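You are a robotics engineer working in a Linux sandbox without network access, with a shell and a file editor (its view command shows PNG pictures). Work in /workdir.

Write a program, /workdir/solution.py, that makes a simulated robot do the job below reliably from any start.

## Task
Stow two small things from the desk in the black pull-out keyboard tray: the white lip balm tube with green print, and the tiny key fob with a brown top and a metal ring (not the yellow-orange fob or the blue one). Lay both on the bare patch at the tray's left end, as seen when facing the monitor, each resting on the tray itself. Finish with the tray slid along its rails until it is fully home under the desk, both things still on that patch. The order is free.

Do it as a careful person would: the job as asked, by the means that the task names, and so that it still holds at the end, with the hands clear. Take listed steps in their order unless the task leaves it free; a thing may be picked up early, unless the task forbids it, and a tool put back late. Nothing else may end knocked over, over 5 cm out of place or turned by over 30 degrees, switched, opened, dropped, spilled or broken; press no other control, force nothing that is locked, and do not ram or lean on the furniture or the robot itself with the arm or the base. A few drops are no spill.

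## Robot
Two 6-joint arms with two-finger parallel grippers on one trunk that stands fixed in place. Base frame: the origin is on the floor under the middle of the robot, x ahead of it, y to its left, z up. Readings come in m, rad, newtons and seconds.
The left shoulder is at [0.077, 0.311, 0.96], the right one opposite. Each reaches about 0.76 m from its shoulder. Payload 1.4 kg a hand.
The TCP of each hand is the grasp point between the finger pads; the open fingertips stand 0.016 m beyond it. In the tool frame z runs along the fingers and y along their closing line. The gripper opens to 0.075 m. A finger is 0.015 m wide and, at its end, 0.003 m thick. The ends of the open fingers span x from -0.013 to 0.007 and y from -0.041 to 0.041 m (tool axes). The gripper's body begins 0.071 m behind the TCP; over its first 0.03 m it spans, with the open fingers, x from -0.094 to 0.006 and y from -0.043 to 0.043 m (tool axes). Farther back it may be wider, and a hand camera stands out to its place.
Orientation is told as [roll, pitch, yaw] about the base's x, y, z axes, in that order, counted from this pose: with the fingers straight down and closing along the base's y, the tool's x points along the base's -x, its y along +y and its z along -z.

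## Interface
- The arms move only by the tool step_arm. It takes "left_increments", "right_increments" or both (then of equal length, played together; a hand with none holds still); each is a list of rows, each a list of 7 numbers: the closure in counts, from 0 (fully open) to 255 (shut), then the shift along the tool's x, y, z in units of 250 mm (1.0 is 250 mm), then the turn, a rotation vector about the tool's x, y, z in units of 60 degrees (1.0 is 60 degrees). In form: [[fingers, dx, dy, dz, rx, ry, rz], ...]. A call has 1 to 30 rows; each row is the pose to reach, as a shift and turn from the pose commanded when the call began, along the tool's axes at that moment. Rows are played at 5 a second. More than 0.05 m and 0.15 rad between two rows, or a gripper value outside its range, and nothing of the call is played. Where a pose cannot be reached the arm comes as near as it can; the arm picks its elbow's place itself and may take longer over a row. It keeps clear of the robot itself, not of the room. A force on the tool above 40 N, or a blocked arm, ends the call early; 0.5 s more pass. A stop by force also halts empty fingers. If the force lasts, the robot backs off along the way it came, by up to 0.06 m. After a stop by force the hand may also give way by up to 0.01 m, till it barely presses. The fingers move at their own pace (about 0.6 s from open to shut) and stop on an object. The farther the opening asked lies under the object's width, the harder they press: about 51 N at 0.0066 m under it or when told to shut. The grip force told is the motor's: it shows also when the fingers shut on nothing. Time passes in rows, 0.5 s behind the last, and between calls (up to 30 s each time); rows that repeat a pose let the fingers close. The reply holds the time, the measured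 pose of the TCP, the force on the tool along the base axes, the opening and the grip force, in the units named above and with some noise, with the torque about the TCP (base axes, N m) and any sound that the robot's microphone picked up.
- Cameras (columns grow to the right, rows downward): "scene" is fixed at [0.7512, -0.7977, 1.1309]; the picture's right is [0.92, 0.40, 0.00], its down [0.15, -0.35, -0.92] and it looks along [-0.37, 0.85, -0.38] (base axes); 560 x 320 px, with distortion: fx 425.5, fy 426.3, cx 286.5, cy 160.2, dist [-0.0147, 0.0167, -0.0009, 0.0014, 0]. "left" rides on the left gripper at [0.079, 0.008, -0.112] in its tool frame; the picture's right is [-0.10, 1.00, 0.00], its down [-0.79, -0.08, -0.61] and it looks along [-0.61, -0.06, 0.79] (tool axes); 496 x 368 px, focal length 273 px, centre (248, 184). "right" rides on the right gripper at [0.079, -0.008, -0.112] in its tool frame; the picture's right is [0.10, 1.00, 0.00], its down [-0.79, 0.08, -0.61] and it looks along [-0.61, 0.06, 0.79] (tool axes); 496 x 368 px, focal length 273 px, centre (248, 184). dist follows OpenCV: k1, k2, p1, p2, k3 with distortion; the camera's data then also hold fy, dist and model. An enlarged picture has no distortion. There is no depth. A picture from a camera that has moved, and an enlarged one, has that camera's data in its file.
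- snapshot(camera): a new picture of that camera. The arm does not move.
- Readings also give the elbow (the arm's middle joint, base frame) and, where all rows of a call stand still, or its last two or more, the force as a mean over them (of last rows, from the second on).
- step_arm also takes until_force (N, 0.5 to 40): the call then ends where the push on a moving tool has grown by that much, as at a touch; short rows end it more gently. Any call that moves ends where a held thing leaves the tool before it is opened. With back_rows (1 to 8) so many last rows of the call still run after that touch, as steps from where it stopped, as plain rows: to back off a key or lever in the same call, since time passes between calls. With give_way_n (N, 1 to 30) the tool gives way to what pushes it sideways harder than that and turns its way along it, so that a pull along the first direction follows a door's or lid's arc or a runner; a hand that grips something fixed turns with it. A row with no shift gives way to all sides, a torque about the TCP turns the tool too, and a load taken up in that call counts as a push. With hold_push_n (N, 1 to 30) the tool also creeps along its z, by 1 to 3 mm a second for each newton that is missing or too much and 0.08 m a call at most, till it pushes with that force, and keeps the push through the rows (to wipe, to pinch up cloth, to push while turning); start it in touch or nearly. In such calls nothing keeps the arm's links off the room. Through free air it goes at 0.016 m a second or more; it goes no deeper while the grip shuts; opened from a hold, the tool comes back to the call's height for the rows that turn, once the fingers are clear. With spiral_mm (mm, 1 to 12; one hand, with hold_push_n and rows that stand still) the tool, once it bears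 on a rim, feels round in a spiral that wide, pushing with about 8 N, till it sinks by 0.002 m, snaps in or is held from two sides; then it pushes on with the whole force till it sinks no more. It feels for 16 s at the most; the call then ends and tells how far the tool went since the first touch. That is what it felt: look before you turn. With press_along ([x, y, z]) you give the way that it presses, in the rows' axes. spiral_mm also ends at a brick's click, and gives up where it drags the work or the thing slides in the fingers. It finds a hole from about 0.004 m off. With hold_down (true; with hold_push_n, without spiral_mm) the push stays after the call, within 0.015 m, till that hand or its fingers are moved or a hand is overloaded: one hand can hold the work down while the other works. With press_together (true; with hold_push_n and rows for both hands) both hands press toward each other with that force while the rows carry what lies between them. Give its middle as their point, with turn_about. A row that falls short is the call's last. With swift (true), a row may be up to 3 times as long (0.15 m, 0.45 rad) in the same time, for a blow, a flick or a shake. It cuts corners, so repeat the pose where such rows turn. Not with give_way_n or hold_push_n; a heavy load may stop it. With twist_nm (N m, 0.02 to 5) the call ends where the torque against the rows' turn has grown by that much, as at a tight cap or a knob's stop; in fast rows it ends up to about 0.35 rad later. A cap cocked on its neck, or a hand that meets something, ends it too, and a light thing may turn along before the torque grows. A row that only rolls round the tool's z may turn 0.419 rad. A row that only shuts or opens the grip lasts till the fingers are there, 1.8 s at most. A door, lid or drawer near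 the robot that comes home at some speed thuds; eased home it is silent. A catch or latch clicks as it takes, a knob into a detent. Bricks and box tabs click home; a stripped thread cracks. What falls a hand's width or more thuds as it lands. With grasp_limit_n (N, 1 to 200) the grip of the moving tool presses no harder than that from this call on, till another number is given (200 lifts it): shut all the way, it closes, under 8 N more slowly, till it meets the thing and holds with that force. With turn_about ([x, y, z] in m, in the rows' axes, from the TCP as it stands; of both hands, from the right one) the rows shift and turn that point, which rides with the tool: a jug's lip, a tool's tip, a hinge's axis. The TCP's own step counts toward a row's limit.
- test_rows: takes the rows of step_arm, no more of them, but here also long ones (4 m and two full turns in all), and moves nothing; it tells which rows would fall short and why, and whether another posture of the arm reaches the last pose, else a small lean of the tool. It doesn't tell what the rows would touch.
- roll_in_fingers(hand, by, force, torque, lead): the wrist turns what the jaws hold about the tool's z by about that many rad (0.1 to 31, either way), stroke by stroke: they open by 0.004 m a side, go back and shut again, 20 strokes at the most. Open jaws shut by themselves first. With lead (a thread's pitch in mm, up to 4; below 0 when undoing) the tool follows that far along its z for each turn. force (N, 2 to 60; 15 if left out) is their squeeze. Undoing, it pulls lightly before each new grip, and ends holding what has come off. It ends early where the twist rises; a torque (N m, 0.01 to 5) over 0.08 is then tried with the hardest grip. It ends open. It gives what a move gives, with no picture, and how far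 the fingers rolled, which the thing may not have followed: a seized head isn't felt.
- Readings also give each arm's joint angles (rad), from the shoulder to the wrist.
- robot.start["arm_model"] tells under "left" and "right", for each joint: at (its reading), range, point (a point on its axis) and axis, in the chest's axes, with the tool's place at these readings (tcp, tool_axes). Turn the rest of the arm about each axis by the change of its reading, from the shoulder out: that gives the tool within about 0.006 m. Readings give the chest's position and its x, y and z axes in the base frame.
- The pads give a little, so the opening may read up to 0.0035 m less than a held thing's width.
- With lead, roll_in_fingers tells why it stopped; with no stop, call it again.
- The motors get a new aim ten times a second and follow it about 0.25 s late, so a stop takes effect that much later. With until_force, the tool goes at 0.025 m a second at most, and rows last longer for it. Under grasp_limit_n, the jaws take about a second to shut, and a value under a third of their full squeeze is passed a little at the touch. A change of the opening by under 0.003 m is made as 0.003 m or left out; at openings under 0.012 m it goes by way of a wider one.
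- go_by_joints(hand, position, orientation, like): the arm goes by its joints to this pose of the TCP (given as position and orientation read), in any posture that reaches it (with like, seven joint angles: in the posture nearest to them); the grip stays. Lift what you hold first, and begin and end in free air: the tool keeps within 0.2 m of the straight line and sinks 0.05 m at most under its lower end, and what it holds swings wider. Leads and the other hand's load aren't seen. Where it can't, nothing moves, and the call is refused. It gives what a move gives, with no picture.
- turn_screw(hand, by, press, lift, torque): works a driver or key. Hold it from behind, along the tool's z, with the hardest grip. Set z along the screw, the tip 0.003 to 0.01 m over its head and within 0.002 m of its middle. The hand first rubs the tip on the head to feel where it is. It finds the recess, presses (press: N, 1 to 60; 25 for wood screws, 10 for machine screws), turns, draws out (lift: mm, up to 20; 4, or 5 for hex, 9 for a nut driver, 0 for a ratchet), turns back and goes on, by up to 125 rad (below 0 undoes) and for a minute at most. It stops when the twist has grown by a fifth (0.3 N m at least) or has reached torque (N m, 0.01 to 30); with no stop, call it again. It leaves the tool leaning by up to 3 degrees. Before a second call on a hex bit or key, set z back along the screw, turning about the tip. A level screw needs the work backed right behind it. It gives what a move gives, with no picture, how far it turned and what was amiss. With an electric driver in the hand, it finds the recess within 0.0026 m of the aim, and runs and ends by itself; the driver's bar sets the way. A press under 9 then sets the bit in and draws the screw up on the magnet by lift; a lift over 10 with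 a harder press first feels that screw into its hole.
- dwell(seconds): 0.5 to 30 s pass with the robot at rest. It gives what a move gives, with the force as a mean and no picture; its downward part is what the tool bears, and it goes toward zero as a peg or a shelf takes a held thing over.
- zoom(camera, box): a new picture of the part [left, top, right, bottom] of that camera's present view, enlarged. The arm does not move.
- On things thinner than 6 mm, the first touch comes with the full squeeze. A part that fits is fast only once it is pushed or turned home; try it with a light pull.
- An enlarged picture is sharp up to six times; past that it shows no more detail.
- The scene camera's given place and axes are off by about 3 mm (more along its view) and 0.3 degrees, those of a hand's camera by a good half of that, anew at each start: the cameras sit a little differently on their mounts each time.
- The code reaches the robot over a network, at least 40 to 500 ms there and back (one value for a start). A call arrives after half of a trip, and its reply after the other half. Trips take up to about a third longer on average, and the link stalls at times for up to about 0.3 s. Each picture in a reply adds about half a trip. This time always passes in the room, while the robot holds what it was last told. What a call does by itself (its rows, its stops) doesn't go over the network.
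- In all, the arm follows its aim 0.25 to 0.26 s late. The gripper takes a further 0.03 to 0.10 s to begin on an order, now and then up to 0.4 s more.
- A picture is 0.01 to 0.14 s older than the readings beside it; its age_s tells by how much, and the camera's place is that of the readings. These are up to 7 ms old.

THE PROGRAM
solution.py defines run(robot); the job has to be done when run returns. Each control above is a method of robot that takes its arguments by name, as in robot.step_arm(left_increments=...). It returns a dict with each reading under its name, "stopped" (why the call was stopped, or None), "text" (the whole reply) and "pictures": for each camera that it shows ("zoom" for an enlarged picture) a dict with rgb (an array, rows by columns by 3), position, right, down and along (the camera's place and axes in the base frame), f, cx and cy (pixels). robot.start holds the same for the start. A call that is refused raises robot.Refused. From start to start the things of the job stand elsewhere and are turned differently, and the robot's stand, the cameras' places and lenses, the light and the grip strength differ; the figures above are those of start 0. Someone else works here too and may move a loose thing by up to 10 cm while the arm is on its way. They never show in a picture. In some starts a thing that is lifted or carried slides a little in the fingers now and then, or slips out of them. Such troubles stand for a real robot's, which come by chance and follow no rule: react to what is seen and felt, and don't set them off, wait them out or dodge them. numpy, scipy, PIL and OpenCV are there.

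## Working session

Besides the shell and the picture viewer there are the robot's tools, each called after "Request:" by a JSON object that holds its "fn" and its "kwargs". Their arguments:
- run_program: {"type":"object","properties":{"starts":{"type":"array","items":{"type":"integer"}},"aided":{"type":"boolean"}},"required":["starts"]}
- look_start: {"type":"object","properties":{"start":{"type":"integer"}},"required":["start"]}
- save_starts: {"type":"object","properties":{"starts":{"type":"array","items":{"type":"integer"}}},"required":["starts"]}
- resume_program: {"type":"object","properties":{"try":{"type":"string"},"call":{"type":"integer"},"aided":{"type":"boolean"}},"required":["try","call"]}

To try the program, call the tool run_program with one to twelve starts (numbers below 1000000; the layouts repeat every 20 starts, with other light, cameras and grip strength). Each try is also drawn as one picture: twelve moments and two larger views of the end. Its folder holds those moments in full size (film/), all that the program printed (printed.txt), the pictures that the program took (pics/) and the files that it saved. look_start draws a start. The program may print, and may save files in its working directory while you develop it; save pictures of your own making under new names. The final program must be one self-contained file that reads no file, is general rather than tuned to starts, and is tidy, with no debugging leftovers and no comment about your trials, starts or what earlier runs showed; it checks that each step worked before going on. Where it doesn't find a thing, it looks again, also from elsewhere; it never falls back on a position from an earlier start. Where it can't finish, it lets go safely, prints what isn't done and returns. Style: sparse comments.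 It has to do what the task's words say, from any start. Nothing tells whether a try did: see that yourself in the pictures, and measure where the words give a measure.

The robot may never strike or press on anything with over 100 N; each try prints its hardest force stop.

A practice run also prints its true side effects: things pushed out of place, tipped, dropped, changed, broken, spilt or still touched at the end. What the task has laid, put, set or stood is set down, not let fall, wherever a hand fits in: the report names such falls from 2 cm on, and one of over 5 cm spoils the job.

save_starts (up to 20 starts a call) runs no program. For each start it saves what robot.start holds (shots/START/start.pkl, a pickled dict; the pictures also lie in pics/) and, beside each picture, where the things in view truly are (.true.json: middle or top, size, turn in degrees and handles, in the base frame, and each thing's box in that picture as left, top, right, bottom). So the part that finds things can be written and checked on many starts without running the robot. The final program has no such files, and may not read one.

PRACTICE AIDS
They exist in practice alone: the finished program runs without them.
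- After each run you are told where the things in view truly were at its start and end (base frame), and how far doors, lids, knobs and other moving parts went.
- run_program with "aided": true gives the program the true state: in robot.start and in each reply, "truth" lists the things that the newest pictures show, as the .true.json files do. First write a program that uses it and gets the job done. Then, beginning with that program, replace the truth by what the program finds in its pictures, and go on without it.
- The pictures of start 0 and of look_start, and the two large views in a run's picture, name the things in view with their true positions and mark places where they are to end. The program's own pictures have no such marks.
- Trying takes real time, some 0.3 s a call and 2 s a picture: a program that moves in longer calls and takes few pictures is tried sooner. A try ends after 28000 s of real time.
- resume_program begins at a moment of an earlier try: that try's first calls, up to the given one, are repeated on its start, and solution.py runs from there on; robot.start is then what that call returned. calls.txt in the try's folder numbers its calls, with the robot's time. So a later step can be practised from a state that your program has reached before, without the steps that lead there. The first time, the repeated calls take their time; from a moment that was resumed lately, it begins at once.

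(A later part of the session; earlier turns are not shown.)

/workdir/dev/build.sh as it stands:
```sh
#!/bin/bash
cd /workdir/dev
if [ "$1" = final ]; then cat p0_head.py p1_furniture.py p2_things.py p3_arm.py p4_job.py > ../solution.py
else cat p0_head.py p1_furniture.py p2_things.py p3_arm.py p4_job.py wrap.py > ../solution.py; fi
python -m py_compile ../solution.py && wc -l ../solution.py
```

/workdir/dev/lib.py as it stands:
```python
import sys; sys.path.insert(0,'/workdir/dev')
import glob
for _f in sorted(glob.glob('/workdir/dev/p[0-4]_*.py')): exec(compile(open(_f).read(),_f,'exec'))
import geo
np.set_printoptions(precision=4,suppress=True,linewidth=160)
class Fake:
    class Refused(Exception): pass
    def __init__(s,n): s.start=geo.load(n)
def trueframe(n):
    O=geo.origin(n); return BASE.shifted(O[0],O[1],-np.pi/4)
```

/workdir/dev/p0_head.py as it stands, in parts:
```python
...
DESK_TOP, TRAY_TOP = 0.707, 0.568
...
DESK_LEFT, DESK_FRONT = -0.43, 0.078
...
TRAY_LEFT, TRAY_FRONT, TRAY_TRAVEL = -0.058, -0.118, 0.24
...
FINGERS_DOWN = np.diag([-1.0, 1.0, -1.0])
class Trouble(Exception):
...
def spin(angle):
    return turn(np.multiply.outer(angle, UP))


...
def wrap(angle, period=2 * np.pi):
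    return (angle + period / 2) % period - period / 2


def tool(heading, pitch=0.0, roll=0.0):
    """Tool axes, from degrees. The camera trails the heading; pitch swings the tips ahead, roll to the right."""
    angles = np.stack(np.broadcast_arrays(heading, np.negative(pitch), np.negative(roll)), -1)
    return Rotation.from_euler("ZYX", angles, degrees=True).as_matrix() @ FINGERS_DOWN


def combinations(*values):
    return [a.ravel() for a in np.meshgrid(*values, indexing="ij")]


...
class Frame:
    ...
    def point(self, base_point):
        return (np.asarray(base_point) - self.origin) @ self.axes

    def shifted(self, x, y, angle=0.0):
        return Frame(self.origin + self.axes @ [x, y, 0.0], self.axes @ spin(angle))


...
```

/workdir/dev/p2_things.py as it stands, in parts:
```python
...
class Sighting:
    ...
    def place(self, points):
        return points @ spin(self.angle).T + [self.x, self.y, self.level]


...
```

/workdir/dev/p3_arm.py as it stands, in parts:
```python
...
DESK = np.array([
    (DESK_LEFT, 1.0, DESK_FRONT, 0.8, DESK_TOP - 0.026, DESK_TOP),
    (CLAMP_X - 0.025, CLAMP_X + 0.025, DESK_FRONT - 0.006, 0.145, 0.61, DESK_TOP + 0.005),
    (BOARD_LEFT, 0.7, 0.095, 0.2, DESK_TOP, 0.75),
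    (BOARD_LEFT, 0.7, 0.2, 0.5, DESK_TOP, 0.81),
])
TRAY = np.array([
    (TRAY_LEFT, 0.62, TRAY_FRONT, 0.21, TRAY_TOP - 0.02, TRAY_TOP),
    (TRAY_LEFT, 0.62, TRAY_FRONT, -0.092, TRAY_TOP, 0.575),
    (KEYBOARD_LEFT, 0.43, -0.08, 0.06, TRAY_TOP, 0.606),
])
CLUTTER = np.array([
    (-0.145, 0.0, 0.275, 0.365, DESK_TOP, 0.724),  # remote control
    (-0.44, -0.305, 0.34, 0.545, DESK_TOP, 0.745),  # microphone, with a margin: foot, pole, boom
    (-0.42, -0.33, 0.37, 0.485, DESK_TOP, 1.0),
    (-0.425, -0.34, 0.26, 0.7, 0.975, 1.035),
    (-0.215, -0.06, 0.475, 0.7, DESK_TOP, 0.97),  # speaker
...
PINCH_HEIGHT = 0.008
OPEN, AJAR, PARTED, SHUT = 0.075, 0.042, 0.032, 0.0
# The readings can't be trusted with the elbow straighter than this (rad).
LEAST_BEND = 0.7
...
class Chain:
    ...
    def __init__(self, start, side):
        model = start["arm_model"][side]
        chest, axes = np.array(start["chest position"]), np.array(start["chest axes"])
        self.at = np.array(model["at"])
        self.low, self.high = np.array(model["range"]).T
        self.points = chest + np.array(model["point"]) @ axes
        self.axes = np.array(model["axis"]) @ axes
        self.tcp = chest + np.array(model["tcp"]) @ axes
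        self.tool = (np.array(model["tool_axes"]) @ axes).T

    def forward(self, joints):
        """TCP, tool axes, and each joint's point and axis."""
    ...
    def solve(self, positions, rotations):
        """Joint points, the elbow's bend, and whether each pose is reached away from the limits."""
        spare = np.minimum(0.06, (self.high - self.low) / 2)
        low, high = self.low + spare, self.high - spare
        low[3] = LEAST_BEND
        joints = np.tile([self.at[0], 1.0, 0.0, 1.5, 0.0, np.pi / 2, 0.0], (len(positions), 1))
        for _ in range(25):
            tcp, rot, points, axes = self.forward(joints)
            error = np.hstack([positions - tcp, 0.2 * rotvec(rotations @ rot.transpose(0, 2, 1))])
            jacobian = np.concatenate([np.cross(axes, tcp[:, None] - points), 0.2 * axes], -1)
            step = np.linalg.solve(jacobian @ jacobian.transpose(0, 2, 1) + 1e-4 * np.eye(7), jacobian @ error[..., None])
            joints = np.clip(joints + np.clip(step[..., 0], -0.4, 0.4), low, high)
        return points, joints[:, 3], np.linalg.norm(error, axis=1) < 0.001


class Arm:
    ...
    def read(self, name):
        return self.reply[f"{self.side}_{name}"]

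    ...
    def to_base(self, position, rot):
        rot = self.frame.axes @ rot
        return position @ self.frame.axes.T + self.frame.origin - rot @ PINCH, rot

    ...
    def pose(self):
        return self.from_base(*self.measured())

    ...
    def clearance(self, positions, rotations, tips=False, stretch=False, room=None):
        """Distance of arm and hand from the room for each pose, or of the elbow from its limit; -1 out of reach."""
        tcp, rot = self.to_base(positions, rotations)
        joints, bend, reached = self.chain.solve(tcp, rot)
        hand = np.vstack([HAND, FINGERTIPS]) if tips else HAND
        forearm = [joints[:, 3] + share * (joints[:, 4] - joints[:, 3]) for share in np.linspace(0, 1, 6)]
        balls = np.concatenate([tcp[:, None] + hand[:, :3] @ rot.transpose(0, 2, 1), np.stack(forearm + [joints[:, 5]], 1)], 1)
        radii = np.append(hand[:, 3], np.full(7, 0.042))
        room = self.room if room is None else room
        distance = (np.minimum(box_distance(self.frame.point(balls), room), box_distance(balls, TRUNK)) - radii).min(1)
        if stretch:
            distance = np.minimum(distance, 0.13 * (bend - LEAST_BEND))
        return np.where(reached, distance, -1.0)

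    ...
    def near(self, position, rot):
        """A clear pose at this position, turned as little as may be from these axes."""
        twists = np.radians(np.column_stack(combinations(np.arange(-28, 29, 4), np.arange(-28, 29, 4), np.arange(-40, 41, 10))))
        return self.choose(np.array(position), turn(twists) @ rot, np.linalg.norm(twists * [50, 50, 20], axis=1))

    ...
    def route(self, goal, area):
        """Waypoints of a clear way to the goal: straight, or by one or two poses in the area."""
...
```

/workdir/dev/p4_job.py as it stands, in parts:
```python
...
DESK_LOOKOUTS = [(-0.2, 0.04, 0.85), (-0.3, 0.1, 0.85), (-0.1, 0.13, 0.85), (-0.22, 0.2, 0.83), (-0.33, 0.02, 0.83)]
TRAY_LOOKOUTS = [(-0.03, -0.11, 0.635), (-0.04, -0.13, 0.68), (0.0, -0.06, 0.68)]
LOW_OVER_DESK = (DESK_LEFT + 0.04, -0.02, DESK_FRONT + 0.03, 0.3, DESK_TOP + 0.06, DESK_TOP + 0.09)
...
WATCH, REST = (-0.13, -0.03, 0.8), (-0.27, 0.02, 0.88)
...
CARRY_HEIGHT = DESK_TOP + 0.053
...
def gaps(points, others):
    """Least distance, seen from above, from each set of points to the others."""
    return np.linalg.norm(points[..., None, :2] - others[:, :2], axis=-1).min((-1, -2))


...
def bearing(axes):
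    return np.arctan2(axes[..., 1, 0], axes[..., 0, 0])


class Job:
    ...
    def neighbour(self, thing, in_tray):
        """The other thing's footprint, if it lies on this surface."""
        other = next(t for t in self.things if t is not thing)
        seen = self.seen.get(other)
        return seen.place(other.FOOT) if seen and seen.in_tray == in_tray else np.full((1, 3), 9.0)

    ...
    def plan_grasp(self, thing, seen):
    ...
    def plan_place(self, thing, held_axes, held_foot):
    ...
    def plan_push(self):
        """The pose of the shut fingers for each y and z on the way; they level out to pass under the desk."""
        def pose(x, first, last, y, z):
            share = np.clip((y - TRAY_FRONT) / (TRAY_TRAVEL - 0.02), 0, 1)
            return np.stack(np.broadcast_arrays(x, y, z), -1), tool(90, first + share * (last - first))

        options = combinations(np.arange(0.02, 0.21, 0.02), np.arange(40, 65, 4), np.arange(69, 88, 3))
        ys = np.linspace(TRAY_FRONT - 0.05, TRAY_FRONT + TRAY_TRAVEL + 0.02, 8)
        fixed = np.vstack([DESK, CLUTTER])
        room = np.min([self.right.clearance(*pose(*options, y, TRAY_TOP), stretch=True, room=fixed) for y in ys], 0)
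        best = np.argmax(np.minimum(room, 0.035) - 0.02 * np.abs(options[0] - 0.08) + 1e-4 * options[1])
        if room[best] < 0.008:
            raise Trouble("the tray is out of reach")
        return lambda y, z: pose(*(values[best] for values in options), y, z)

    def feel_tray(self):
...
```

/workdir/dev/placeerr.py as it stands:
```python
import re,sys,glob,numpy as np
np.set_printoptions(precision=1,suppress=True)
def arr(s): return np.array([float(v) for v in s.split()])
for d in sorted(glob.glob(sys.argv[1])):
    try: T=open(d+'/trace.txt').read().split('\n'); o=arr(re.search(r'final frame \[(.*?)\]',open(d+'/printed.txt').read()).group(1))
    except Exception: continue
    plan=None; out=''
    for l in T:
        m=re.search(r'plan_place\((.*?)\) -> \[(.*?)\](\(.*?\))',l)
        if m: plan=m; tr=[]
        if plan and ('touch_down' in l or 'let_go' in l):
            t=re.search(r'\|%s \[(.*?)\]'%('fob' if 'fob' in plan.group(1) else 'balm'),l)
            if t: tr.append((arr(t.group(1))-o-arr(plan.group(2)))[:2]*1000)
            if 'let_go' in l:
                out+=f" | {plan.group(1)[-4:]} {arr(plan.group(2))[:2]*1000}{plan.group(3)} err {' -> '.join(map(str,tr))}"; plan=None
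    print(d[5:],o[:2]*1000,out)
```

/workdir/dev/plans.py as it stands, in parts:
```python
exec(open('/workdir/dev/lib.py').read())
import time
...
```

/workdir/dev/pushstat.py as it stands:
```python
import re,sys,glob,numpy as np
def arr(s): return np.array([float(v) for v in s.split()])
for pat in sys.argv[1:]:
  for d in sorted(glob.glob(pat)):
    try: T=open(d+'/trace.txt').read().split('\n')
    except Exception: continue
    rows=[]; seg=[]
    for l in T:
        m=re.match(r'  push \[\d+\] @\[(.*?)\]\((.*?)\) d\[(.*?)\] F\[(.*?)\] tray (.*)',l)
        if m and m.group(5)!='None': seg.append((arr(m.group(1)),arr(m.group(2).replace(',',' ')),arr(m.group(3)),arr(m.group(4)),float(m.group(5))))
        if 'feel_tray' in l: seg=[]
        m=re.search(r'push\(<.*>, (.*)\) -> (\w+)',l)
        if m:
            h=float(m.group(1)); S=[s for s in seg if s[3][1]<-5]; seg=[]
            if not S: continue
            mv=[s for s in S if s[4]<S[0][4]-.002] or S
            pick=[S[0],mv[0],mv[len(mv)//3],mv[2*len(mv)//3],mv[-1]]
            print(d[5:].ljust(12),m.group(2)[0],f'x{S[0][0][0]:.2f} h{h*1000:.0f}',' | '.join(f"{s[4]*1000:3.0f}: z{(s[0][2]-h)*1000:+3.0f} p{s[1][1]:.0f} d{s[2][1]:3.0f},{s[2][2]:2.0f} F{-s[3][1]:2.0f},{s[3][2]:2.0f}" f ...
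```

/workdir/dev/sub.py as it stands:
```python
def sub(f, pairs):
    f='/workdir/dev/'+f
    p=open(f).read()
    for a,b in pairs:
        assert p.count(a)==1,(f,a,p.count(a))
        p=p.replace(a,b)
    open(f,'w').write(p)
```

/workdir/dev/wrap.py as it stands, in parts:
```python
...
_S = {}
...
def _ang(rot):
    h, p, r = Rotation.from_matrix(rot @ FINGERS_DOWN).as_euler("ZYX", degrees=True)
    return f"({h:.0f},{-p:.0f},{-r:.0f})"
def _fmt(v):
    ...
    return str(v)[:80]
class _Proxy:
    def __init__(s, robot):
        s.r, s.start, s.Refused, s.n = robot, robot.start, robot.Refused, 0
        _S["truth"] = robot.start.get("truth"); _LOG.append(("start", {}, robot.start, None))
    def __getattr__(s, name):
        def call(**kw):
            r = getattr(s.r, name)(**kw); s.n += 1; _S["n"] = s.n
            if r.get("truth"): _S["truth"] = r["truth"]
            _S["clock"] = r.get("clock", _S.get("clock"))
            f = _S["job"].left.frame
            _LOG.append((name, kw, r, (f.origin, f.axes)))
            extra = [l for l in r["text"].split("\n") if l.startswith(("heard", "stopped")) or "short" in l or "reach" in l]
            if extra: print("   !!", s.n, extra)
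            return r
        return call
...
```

```bash
cd /workdir; python dev/pushstat.py 'runs/013*'; python dev/placeerr.py 'runs/013*'; grep -h "touch_down" runs/013_*/trace.txt | grep -E "w0.01[45]" | sed -E 's/touch_down\([0-9.]+\) -> (......)[0-9]*/\1/' | cut -c1-200
```

```text
013_start40  T x0.04 h564 240: z +2 p53 d  8,-2 F 8, 6 | 238: z +2 p51 d 22, 5 F12,11 | 155: z +3 p62 d 23, 9 F14,11 |  14: z +3 p88 d 14, 1 F14,10 |  -0: z +3 p89 d 20, 3 F23,14
013_start41  T x0.02 h567 240: z +1 p52 d  9, 0 F 9, 6 | 237: z +2 p47 d 34,11 F19,16 | 132: z +2 p60 d 22, 9 F17,17 |  11: z +3 p82 d  8,-4 F20,16 |  -0: z +3 p84 d 14,-2 F27,17
013_start42  T x0.20 h569 240: z +2 p56 d  9,-0 F 8, 4 | 237: z +3 p51 d 37,11 F21,14 | 137: z +4 p63 d 30, 9 F21,18 |  13: z +5 p85 d 20, 2 F22,18 |  -0: z +5 p89 d 24, 3 F28,20
013_start43  T x0.02 h562 240: z -0 p56 d  9, 3 F 7, 2 | 233: z +0 p52 d 31,11 F18,14 | 114: z -2 p66 d 24,14 F19,17 |  16: z -4 p80 d 18,14 F18,11 |  -0: z -4 p81 d 20,13 F24,14
013_start44  T x0.16 h559 240: z +2 p60 d  6,-4 F 6, 6 | 236: z +3 p59 d 18, 4 F13, 7 | 123: z +3 p72 d 19, 6 F14,11 |  19: z +5 p88 d 14,-2 F14, 9 |  -0: z +5 p89 d 19,-1 F21,14
013_start45  F x0.03 h553 240: z -5 p51 d 16, 5 F 9, 7 | 236: z -7 p44 d 52,30 F15, 6 | 198: z -9 p48 d 53,33 F14, 8 | 110: z-13 p65 d 42,40 F12, 7 |  26: z-17 p80 d 35,45 F15, 6
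013_start45  T x0.04 h557  26: z +3 p87 d  2,-3 F 7, 8 |  22: z +3 p88 d 18, 5 F14, 6 |  10: z +3 p88 d 15, 5 F14, 9 |  -0: z +3 p88 d 14, 4 F15,11 |  -0: z +2 p88 d 22, 7 F19, 9
013_start46  T x0.08 h558 240: z +1 p56 d  5,-3 F 6, 4 | 237: z +1 p54 d 19, 5 F12, 7 | 141: z -1 p62 d 26,14 F13,12 |  18: z -3 p80 d 21,17 F15, 9 |  -0: z -4 p82 d 26,20 F22,12
013_start47  T x0.02 h553 240: z -0 p52 d  9, 3 F 6, 4 | 238: z +1 p47 d 41,13 F22,19 | 134: z -3 p63 d 33,18 F22,17 |  18: z -6 p83 d 26,22 F24,13 |  -0: z -6 p83 d 27,23 F27,14
013_start56  T x0.04 h562 240: z +1 p56 d  7,-2 F 7, 6 | 237: z +2 p52 d 38,12 F21,18 | 151: z +1 p62 d 30,13 F21,18 |  21: z -0 p80 d 20,11 F26,18 |  -0: z -0 p82 d 17, 9 F32,20
013_start76  T x0.04 h563 240: z -0 p51 d 15, 1 F13, 9 | 236: z +1 p47 d 40,13 F20,17 | 149: z +0 p57 d 32,14 F18,19 |  16: z -3 p78 d 20,14 F21,12 |  -0: z -3 p81 d 21,13 F28,17
013_start40 [ 2.  12.2]  | balm [-28.5 -38.8](90,12,20) err [-4.  -3.9] -> [-0.5 -3.9] |  fob [ 10.8 -39.3](-10,40,-0) err [-1.  -1.8] -> [ 1.8 -1.8]
013_start41 [4.2 5.1]  | balm [-21.2 -33.5](90,12,8) err [-2.6 -0.5] -> [-4.2 -0.4] |  fob [ 16.6 -42.4](-20,32,-4) err [0.7 0.2] -> [2.8 0.9]
013_start42 [0.8 8.8]  | balm [-26.  -37.3](90,12,-0) err [-4.9 -2.2] -> [-8.3 -2.1] |  fob [  5.2 -41. ](0,20,-0) err [-0.1  2.9] -> [-0.1  2.9]
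013_start43 [ 6.8 -2.6]  | balm [-21.  -37.2](90,12,8) err [-1.2  2.8] -> [-1.2  2.8] |  fob [ 28.6 -11. ](0,36,-0) err [-7.4  8. ] -> [-6.7  7.2]
013_start44 [ 8.  -3.2]  | balm [-26.9 -38.3](90,12,8) err [-4.1  1.5] -> [-4.3  1.3] |  fob [ 10.7 -42.5](-20,28,-4) err [-0.5  2.9] -> [-0.5  4.4]
013_start45 [-13.2  20.2]  | balm [-29.  -38.8](90,12,24) err [3.2 3.6] -> [3.4 3.7] |  fob [ 17.4 -43.2](-30,48,-8) err [-1.1  2.9] -> [1.7 1.5]
013_start46 [9.6 2.5]  | balm [-27.1 -39.7](90,12,8) err [-7.6  2.7] -> [-6.2  2.7] |  fob [ 10.2 -41. ](0,24,-0) err [-12.5   2.7] -> [-11.8   2. ]
013_start47 [ 6.6 -1.1]  | balm [-27.  -38.5](90,12,8) err [-3.2 -0.6] -> [-1.4  0.1] |  fob [ 14.5 -56.9](-30,32,-4) err [-12.1   7.4] -> [-9.2  7.4]
013_start56 [-24.3  33.4]  | balm [-27.8 -37.4](90,12,16) err [12.8 -5.8] -> [ 8. -5.] |  fob [ 10.8 -41.3](-30,28,-12) err [ 8.2 -3.7] -> [16.7 -6.4]
013_start76 [-22.7  29.9]  | balm [-27.9 -35.3](90,12,16) err [11.1 -7.8] -> [ 6.1 -7.1] |  fob [ 20.6 -41. ](100,-0,24) err [10.7 -5.5] -> [12.8 -2. ]
[42 t63.2] 0.5768 @[-0.0246 -0.0407  0.5873](90,12,21) d[-3.  3. -0.] F[12. -0. -6.] w0.0153 |fob [-0.3424  0.158   0.712 ] yaw 12 tilt 3 |balm [-0.0305 -0.0305  0.5777] yaw 85 tilt 92
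[94 t136.8] 0.5786 @[ 0.0145 -0.04    0.5887](-10,41,0) d[-3.  0. -1.] F[11. -1. -7.] w0.0145 |fob [ 0.0118 -0.0289  0.583 ] yaw -11 tilt 20 |balm [-0.027  -0.0305  0.576 ] yaw 79 tilt 90
[42 t51.6] 0.5744 @[-0.0167 -0.0332  0.5839](90,12,9) d[-5.  1. -0.] F[11.  1. -6.] w0.0146 |fob [-0.3202  0.2272  0.712 ] yaw -116 tilt 3 |balm [-0.0196 -0.0289  0.576 ] yaw 90 tilt 90
[96 t114.3] 0.5739 @[ 0.0223 -0.0417  0.5839](-20,33,-4) d[-4. -0. -0.] F[ 8.  1. -4.] w0.0145 |fob [ 0.0215 -0.0371  0.583 ] yaw 163 tilt 6 |balm [-0.0212 -0.0288  0.576 ] yaw 89 tilt 89
[47 t74.2] 0.5726 @[-0.0252 -0.0365  0.5808](90,12,-0) d[-2. -0.  0.] F[ 5. -1. -3.] w0.0155 |fob [-0.1948  0.257   0.712 ] yaw 31 tilt 3 |balm [-0.0301 -0.0307  0.576 ] yaw 91 tilt 90
[104 t150.6] 0.5756 @[ 0.0082 -0.0405  0.5838](-0,20,0) d[-2. -0. -0.] F[ 9. -1. -5.] w0.0144 |fob [ 0.0059 -0.0293  0.581 ] yaw 0 tilt 4 |balm [-0.0335 -0.0306  0.576 ] yaw 87 tilt 90
[54 t83.3] 0.5694 @[-0.0127 -0.0366  0.5787](90,12,10) d[-1. -0.  0.] F[-0.  0. -0.] w0.015 |fob [-0.3108  0.225   0.712 ] yaw -50 tilt 3 |balm [-0.0154 -0.037   0.577 ] yaw 89 tilt 90
[103 t166.2] 0.5697 @[ 0.0344 -0.0109  0.5823](0,37,-0) d[-4. -1. -0.] F[ 9.  1. -6.] w0.0144 |fob [ 0.028  -0.0056  0.584 ] yaw -179 tilt 6 |balm [-0.0154 -0.037   0.576 ] yaw 89 tilt 90
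[51 t67.0] 0.5718 @[-0.0227 -0.0365  0.5807](90,12,8) d[-4. -1.  1.] F[-5.  1.  2.] w0.0149 |fob [-0.2552  0.2483  0.712 ] yaw -103 tilt 3 |balm [-0.023 -0.04   0.576] yaw 89 tilt 90
[95 t131.9] 0.5723 @[ 0.0121 -0.0413  0.5818](-20,29,-4) d[-3.  0.  0.] F[ 5. -1. -2.] w0.0141 |fob [ 0.0182 -0.0428  0.583 ] yaw 161 tilt 6 |balm [-0.0232 -0.0402  0.576 ] yaw 87 tilt 90
[55 t77.3] 0.5854 @[-0.0255 -0.0394  0.5964](90,12,25) d[-3.  2. -0.] F[ 9. -1. -4.] w0.0153 |fob [-0.2402  0.1652  0.712 ] yaw 144 tilt 3 |balm [-0.039  -0.015   0.5767] yaw 87 tilt 92
[101 t148.1] 0.5953 @[ 0.0133 -0.0432  0.6107](-30,48,-8) d[-3.  2. -0.] F[ 7. -1. -4.] w0.0141 |fob [ 0.0031 -0.0201  0.587 ] yaw 157 tilt 16 |balm [-0.0388 -0.0149  0.576 ] yaw 88 tilt 90
[44 t52.5] 0.5707 @[-0.0248 -0.0393  0.5799](90,12,8) d[-1.  2. -0.] F[ 7. -0. -2.] w0.0154 |fob [-0.207   0.1312  0.712 ] yaw 102 tilt 3 |balm [-0.0251 -0.0345  0.577 ] yaw 92 tilt 90
[88 t105.7] 0.5723 @[ 0.0141 -0.0401  0.5811](0,25,-0) d[-3. -0. -0.] F[ 7. -1. -3.] w0.0143 |fob [ 0.0073 -0.0358  0.582 ] yaw 2 tilt 6 |balm [-0.0237 -0.0345  0.576 ] yaw 92 tilt 90
[46 t70.3] 0.5695 @[-0.0226 -0.0387  0.5786](90,12,8) d[-3.  1. -0.] F[ 7.  1. -3.] w0.0149 |fob [-0.2385  0.2669  0.712 ] yaw -102 tilt 3 |balm [-0.0236 -0.0402  0.576 ] yaw 88 tilt 90
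[101 t151.9] 0.5742 @[ 0.0168 -0.0565  0.5841](-30,32,-5) d[-3. -0. -0.] F[ 7. -0. -3.] w0.0142 |fob [ 0.009  -0.0506  0.584 ] yaw 154 tilt 9 |balm [-0.0218 -0.0395  0.576 ] yaw 85 tilt 90
[56 t80.3] 0.5872 @[-0.0243 -0.0387  0.597 ](90,12,16) d[-3.  1. -1.] F[10. -0. -7.] w0.0151 |fob [-0.4018  0.2951  0.712 ] yaw 162 tilt 3 |balm [-0.0393 -0.0098  0.5777] yaw 85 tilt 93
[92 t142.8] 0.5802 @[ 0.0139 -0.0414  0.6044](-30,28,-12) d[-4.  0. -1.] F[ 9.  0. -4.] w0.0144 |fob [-0.0053 -0.0116  0.588 ] yaw 154 tilt 35 |balm [-0.0441 -0.009   0.576 ] yaw 86 tilt 89
[40 t60.8] 0.5866 @[-0.0248 -0.0353  0.5969](90,12,17) d[-4.  0. -0.] F[ 1. -0. -1.] w0.0154 |fob [-0.3979  0.2949  0.712 ] yaw 162 tilt 3 |balm [-0.0395 -0.0132  0.5785] yaw 84 tilt 94
[77 t124.3] 0.5870 @[ 0.0245 -0.0416  0.6102](100,-0,25) d[-4.  1. -1.] F[ 8.  0. -2.] w0.0147 |fob [ 0.0086 -0.0166  0.591 ] yaw -81 tilt 16 |balm [-0.0445 -0.0125  0.576 ] yaw 84 tilt 90
```

```bash
cd /workdir/dev; cat > monte.py <<'E'
exec(open('/workdir/dev/lib.py').read())
def ang(rot):
    h, p, r = Rotation.from_matrix(rot @ FINGERS_DOWN).as_euler("ZYX", degrees=True)
    return f"({h:.0f},{-p:.0f},{-r:.0f})"
def bend(arm,pose):
    tcp,rot=arm.to_base(pose[0][None],pose[1][None]); return arm.chain.solve(tcp,rot)[1][0]
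rng=np.random.default_rng(int(sys.argv[1])); N=int(sys.argv[2])
stands=[tuple(map(float,a.split(','))) for a in sys.argv[3:]]
F=Fake(0)
for sx,sy,ex,ey in stands:
    f=trueframe(0).shifted(-.6-sx,-.01-sy); fl=f.shifted(ex,ey)
    def job():
        j=Job(F); j.right.frame=f; j.left.frame=fl; j.left.room=np.vstack([DESK,TRAY,CLUTTER-np.repeat([ex,ey,0],2)]); return j
    j=job()
    looks=[j.left.near(p,tool(90,5)) is not None for p in TRAY_LOOKOUTS]+[j.left.near(p,tool(70,15)) is not None for p in DESK_LOOKOUTS]+[j.left.near(WATCH,tool(0,24)) is not None,j.left.near(REST,tool(20,15)) is not None]
    spot=j.right.near((0.025, TRAY_FRONT + 0.02, TRAY_TOP + 0.045), tool(90, 45))
    try: pp=j.plan_push(); push=f'{pp(-0.15,TRAY_TOP)[0][0]:.2f}{ang(pp(-0.15,TRAY_TOP)[1])}'
    except Trouble: push=None
    out=[]; bl=None
    for k in range(N):
        j=job(); balm,fob=j.things
        sf=Sighting(rng.uniform(-.38,-.18)-ex,rng.uniform(.1,.29)-ey,rng.uniform(-np.pi,np.pi),DESK_TOP,1); sb=Sighting(-0.168-ex,0.137-ey,np.pi/2,DESK_TOP,1)
        j.seen={fob:sf,balm:sb}
        for t,s in ((balm,sb),(fob,sf)):
            if t is balm and bl is not None:
                j.seen[t]=bl; j.laid.append(t); continue
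            g=j.plan_grasp(t,s)
            if g is None: out.append(f'NOGRASP({s.x+ex:.2f},{s.y+ey:.2f},{np.degrees(s.angle):.0f})'); break
            held=g[1].T@spin(s.angle+wrap(bearing(g[1])-s.angle,np.pi/2))
            p=j.plan_place(t,held,(t.FOOT-[0,0,PINCH_HEIGHT])@held.T)
            if p is None: out.append('NOPLACE '+t.name); break
            ax=p[1]@held
            j.seen[t]=Sighting(*p[0][:2],bearing(ax),TRAY_TOP,1); j.laid.append(t)
            j.left.command=j.left.to_base(np.append(g[0][:2],CARRY_HEIGHT),g[1])
            e=j.left.near((-0.015,DESK_FRONT+0.03,CARRY_HEIGHT+0.012),p[1]); way=e and j.left.route(e,LOW_OVER_DESK)
            if t is balm: bl=j.seen[t]; out.append(f'balm{p[0][:2].round(3)}{ang(p[1])}b{bend(j.left,p):.2f}'+('' if way else ' NOWAY'))
            else: out.append(f'{np.degrees(np.arccos(ax[2,2])):.0f}/{gaps(j.seen[t].place(t.FOOT),j.neighbour(t,True))*1000:.0f}'+('' if way else ' NOWAY'))
    print((sx,sy,ex,ey),''.join('01'[x] for x in looks),'feel',spot and ang(spot[1]),'push',push,*out,flush=True)
E
(python monte.py 1 14 -.6,-.06,.02,-.025 -.6,-.01,.015,-.02 -.6,.04,.015,-.02 -.55,-.06,.024,-.033 -.55,-.01,0,0 > /tmp/o1 &); python monte.py 2 14 -.55,.04,.01,-.01 -.5,-.06,0,-.01 -.5,-.01,0,0 -.5,.04,0,-.01 -.45,.04,0,0 > /tmp/o2; sleep 20; cat /tmp/o1 /tmp/o2
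```

```text
(-0.6, -0.06, 0.02, -0.025) 1111111111 feel (90,45,-0) push None balm[-0.029 -0.04 ](90,12,24)b0.88 24/16 24/13 24/13 21/18 20/16 24/13 24/13 30/7 24/13 28/14 24/13 28/14 28/4 12/14
(-0.6, -0.01, 0.015, -0.02) 1111111111 feel (90,45,-0) push 0.06(90,64,-0) balm[-0.029 -0.04 ](90,12,24)b0.90 24/13 24/13 22/16 24/13 24/13 32/13 24/13 26/18 20/14 24/13 24/13 29/2 24/13 16/17
(-0.55, 0.04, 0.01, -0.01) 1111111111 feel (90,45,-0) push 0.14(90,64,-0) balm[-0.028 -0.04 ](90,12,12)b0.91 12/19 4/20 20/13 13/16 24/12 12/22 13/16 4/20 31/20 13/16 14/23 12/19 12/19 10/22
(-0.5, -0.06, 0.0, -0.01) 1111111111 feel (90,45,-0) push 0.04(90,48,-0) balm[-0.02  -0.033](90,12,-0)b1.04 0/13 9/17 20/11 0/15 22/12 9/17 12/12 0/13 16/11 9/17 0/13 5/17 9/17 4/16
(-0.5, -0.01, 0.0, 0.0) 1111111111 feel (90,45,-0) push 0.12(90,56,0) balm[-0.02  -0.033](90,12,-0)b1.02 22/10 9/17 9/17 9/17 14/11 9/17 9/17 9/17 8/17 6/13 0/13 15/19 24/11 0/13
(-0.5, 0.04, 0.0, -0.01) 1111111111 feel (100,45,-0) push 0.20(90,60,-0) balm[-0.02  -0.033](90,12,-0)b0.94 0/13 10/17 9/17 9/17 14/11 14/18 20/11 9/17 0/13 8/17 4/12 9/17 24/11 0/13
(-0.45, 0.04, 0.0, 0.0) 1111111011 feel (106,42,-6) push 0.20(90,52,0) balm[-0.02  -0.033](90,12,-0)b1.37 9/17 13/12 0/13 9/17 9/17 NOGRASP(-0.34,0.11,119) 0/13 9/17 18/11 16/11 0/13 9/17 9/17 9/17
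```

```bash
cd /workdir/dev; sleep 45; cat /tmp/o1 | tail -3;  (python monte.py 1 6 -.55,-.11,.02,-.03 -.55,.09,.01,-.01 -.6,.09,.015,-.02 > /tmp/o1 &); python monte.py 2 6 -.5,-.11,0,-.01 -.5,.09,0,0 -.45,-.06,0,0 -.45,-.01,0,0  > /tmp/o2; sleep 20; cat /tmp/o1 /tmp/o2
```

```text
(-0.6, -0.01, 0.015, -0.02) 1111111111 feel (90,45,-0) push 0.06(90,64,-0) balm[-0.029 -0.04 ](90,12,24)b0.90 24/13 24/13 22/16 24/13 24/13 32/13 24/13 26/18 20/14 24/13 24/13 29/2 24/13 16/17
(-0.6, 0.04, 0.015, -0.02) 1111111111 feel (90,45,-0) push 0.10(90,60,-0) balm[-0.03 -0.04](100,12,28)b0.90 24/14 24/9 24/14 24/14 16/10 28/14 24/14 24/9 24/9 24/14 24/14 28/3 20/17 24/9
(-0.55, -0.06, 0.024, -0.033) 1111111111 feel (90,45,-0) push 0.04(90,56,0) balm[-0.022 -0.033](90,12,16)b0.98 16/17 16/16 16/16 16/17 16/17 16/17 12/17 16/17 16/17 16/16 16/17 16/17 16/13 18/12
(-0.55, -0.11, 0.02, -0.03) 1111111111 feel (90,45,-0) push None balm[-0.028 -0.04 ](90,12,12)b0.91 12/18 12/19 12/19 32/16 8/18 12/19
(-0.55, 0.09, 0.01, -0.01) 1111111111 feel (100,45,-0) push 0.20(90,64,-0) balm[-0.022 -0.033](90,12,16)b0.91 24/10 24/16 16/16 25/17 23/4 16/17
(-0.6, 0.09, 0.015, -0.02) 1111111111 feel (90,45,-0) push 0.14(90,64,-0) balm[-0.03  -0.039](90,8,28)b0.86 28/2 20/17 29/8 28/14 16/19 28/14
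(-0.55, -0.01, 0.0, 0.0) 1111111111 feel (90,45,-0) push 0.10(90,64,-0) balm[-0.027 -0.04 ](90,12,8)b0.93 6/22 9/16 13/16 0/19 9/17 9/17 8/19 9/20 21/12 8/19 20/18 10/21 8/19 1/19
(-0.5, -0.11, 0.0, -0.01) 1111111111 feel (90,45,-0) push None balm[-0.02  -0.033](90,12,-0)b1.01 0/13 nan/15 9/17 9/17 9/17 5/14
(-0.5, 0.09, 0.0, 0.0) 1111111011 feel (106,46,-6) push 0.20(90,64,-0) balm[-0.021 -0.033](90,12,4)b1.02 8/18 1/16 26/12 27/9 13/18 0/14
(-0.45, -0.06, 0.0, 0.0) 1111111111 feel (90,45,-0) push 0.08(90,48,-0) balm[-0.02  -0.033](90,12,-0)b1.43 0/13 13/12 0/13 9/17 13/12 0/15
(-0.45, -0.01, 0.0, 0.0) 1111111111 feel (100,45,-0) push 0.20(90,64,-0) balm[-0.02  -0.033](90,12,-0)b1.42 16/12 9/17 16/12 14/12 16/11 9/17/workdir/dev/monte.py:37: RuntimeWarning: invalid value encountered in arccos
  else: out.append(f'{np.degrees(np.arccos(ax[2,2])):.0f}/{gaps(j.seen[t].place(t.FOOT),j.neighbour(t,True))*1000:.0f}'+('' if way else ' NOWAY'))
```

```bash
cd /workdir/dev; cat > /tmp/e.py <<'E'
from sub import sub
sub('p3_arm.py',[
("""        self.tool = (np.array(model["tool_axes"]) @ axes).T
""","""        self.tool = (np.array(model["tool_axes"]) @ axes).T
        self.least_bend = LEAST_BEND
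"""),
("low[3] = LEAST_BEND","low[3] = self.least_bend"),
("0.13 * (bend - LEAST_BEND)","0.13 * (bend - self.chain.least_bend)"),
("# The readings can't be trusted with the elbow straighter than this (rad).","# The readings get poor with the elbow straighter than this (rad)."),
])
sub('p4_job.py',[
("""        room = np.min([self.right.clearance(*pose(*options, y, TRAY_TOP), stretch=True, room=fixed) for y in ys], 0)
        best = np.argmax(np.minimum(room, 0.035) - 0.02 * np.abs(options[0] - 0.08) + 1e-4 * options[1])
        if room[best] < 0.008:
            raise Trouble("the tray is out of reach")
        return lambda y, z: pose(*(values[best] for values in options), y, z)
""","""        for bend in (LEAST_BEND, 0.45, 0.2):
            self.right.chain.least_bend = bend
            room = np.min([self.right.clearance(*pose(*options, y, TRAY_TOP), stretch=True, room=fixed) for y in ys], 0)
            best = np.argmax(np.minimum(room, 0.035) - 0.02 * np.abs(options[0] - 0.08) + 1e-4 * options[1])
            if room[best] > 0.008:
                return lambda y, z: pose(*(values[best] for values in options), y, z)
        raise Trouble("the tray is out of reach")
"""),
])
sub('wrap.py',[
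("""            r = getattr(s.r, name)(**kw); s.n += 1; _S["n"] = s.n
""","""            drop = _drop_now(s, name, kw)
            if drop:
                rows = [list(x) for x in kw["left_increments"]]
                rows = rows[:max(1, int(len(rows) * drop))]
                rows = rows[:28] + [[165] + rows[:28][-1][1:]] * 2
                s.r.step_arm(left_increments=rows)
                r = dict(s.r.step_arm(left_increments=[[255, 0, 0, 0, 0, 0, 0]] * 2)); r["stopped"] = "dev drop"
                print("   !! dev drop at", _S["job"].left.frame.point(r["left_position"]))
            else:
                r = getattr(s.r, name)(**kw)
            s.n += 1; _S["n"] = s.n
"""),
("""class _Proxy:
""","""_DROPS = False
def _drop_now(s, name, kw):
    job = _S["job"]
    if not _DROPS: return None
    if "plan" not in _S:
        rng = np.random.default_rng(int(abs(s.start["left_position"][0]) * 1e4))
        _S["plan"] = [(int(rng.integers(2, 6)), rng.uniform(0.3, 1.0)) for _ in range(2)]; _S["k"] = 0; _S["done"] = set()
    if not job.holding: _S["k"] = 0; return None
    _S["k"] += 1
    which = len(job.laid)
    if which < 2 and which not in _S["done"] and _S["k"] + 1 == _S["plan"][which][0] and "left_increments" in kw:
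        _S["done"].add(which); return _S["plan"][which][1]
class _Proxy:
"""),
])
E
PYTHONPATH=. python /tmp/e.py && sed -i 's/^_DROPS = False/_DROPS = True/' wrap.py && ./build.sh; python monte.py 1 0 -.6,-.06,.02,-.025 -.55,-.11,.02,-.03 -.5,-.11,0,-.01
```

```text
1212 ../solution.py
(-0.6, -0.06, 0.02, -0.025) 1111111111 feel (90,45,-0) push None
(-0.55, -0.11, 0.02, -0.03) 1111111111 feel (90,45,-0) push None
(-0.5, -0.11, 0.0, -0.01) 1111111111 feel (90,45,-0) push None
```

```bash
cd /workdir/dev; cat > /tmp/b.py <<'E'
exec(open('/workdir/dev/lib.py').read())
F=Fake(0)
for sx,sy in ((-.6,-.06),(-.55,-.11),(-.5,-.11),(-.55,-.06)):
    j=Job(F); j.right.frame=trueframe(0).shifted(-.6-sx,-.01-sy); j.right.chain.least_bend=.1
    for over in (0,.02):
        x,h,p=combinations(np.arange(-.04,.11,.02),np.arange(60,111,10),np.arange(50,90,3))
        pos=np.stack([x,0*x+TRAY_FRONT+TRAY_TRAVEL+over,0*x+TRAY_TOP],1); rot=tool(h,p)
        c=j.right.clearance(pos,rot,room=np.vstack([DESK,CLUTTER])); _,b,_=j.right.chain.solve(*j.right.to_base(pos,rot))
        ok=c>.008
        if ok.any(): i=np.argmax(np.where(ok,b,-1)); print(sx,sy,over,ok.sum(),x[i].round(2),h[i],p[i],c[i].round(3),b[i].round(2))
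        else: print(sx,sy,over,'none')
E
python /tmp/b.py
```

```text
-0.6 -0.06 0 16 0.02 80 80 0.01 0.95
-0.6 -0.06 0.02 none
-0.55 -0.11 0 none
-0.55 -0.11 0.02 none
-0.5 -0.11 0 2 0.02 90 77 0.009 0.72
-0.5 -0.11 0.02 none
-0.55 -0.06 0 45 0.02 90 77 0.009 1.07
-0.55 -0.06 0.02 4 0.02 80 83 0.011 0.85
```

```bash
cd /workdir/dev; cat > /tmp/e.py <<'E'
from sub import sub
sub('p3_arm.py',[
("""        self.least_bend = LEAST_BEND
""",""),
("low[3] = self.least_bend","low[3] = LEAST_BEND"),
("0.13 * (bend - self.chain.least_bend)","0.13 * (bend - LEAST_BEND)"),
])
sub('p4_job.py',[
("""        ys = np.linspace(TRAY_FRONT - 0.05, TRAY_FRONT + TRAY_TRAVEL + 0.02, 8)
""",""),
("""        for bend in (LEAST_BEND, 0.45, 0.2):
            self.right.chain.least_bend = bend
""","""        for spare in (0.02, 0.0, -0.015):
            ys = np.linspace(TRAY_FRONT - 0.05, TRAY_FRONT + TRAY_TRAVEL + spare, 8)
"""),
])
E
PYTHONPATH=. python /tmp/e.py && ./build.sh; python monte.py 1 0 -.6,-.06,.02,-.025 -.55,-.11,.02,-.03 -.5,-.11,0,-.01
```

```text
1210 ../solution.py
(-0.6, -0.06, 0.02, -0.025) 1111111111 feel (90,45,-0) push 0.02(90,60,-0)
(-0.55, -0.11, 0.02, -0.03) 1111111111 feel (90,45,-0) push 0.02(90,56,0)
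(-0.5, -0.11, 0.0, -0.01) 1111111111 feel (90,45,-0) push 0.02(90,52,0)
```

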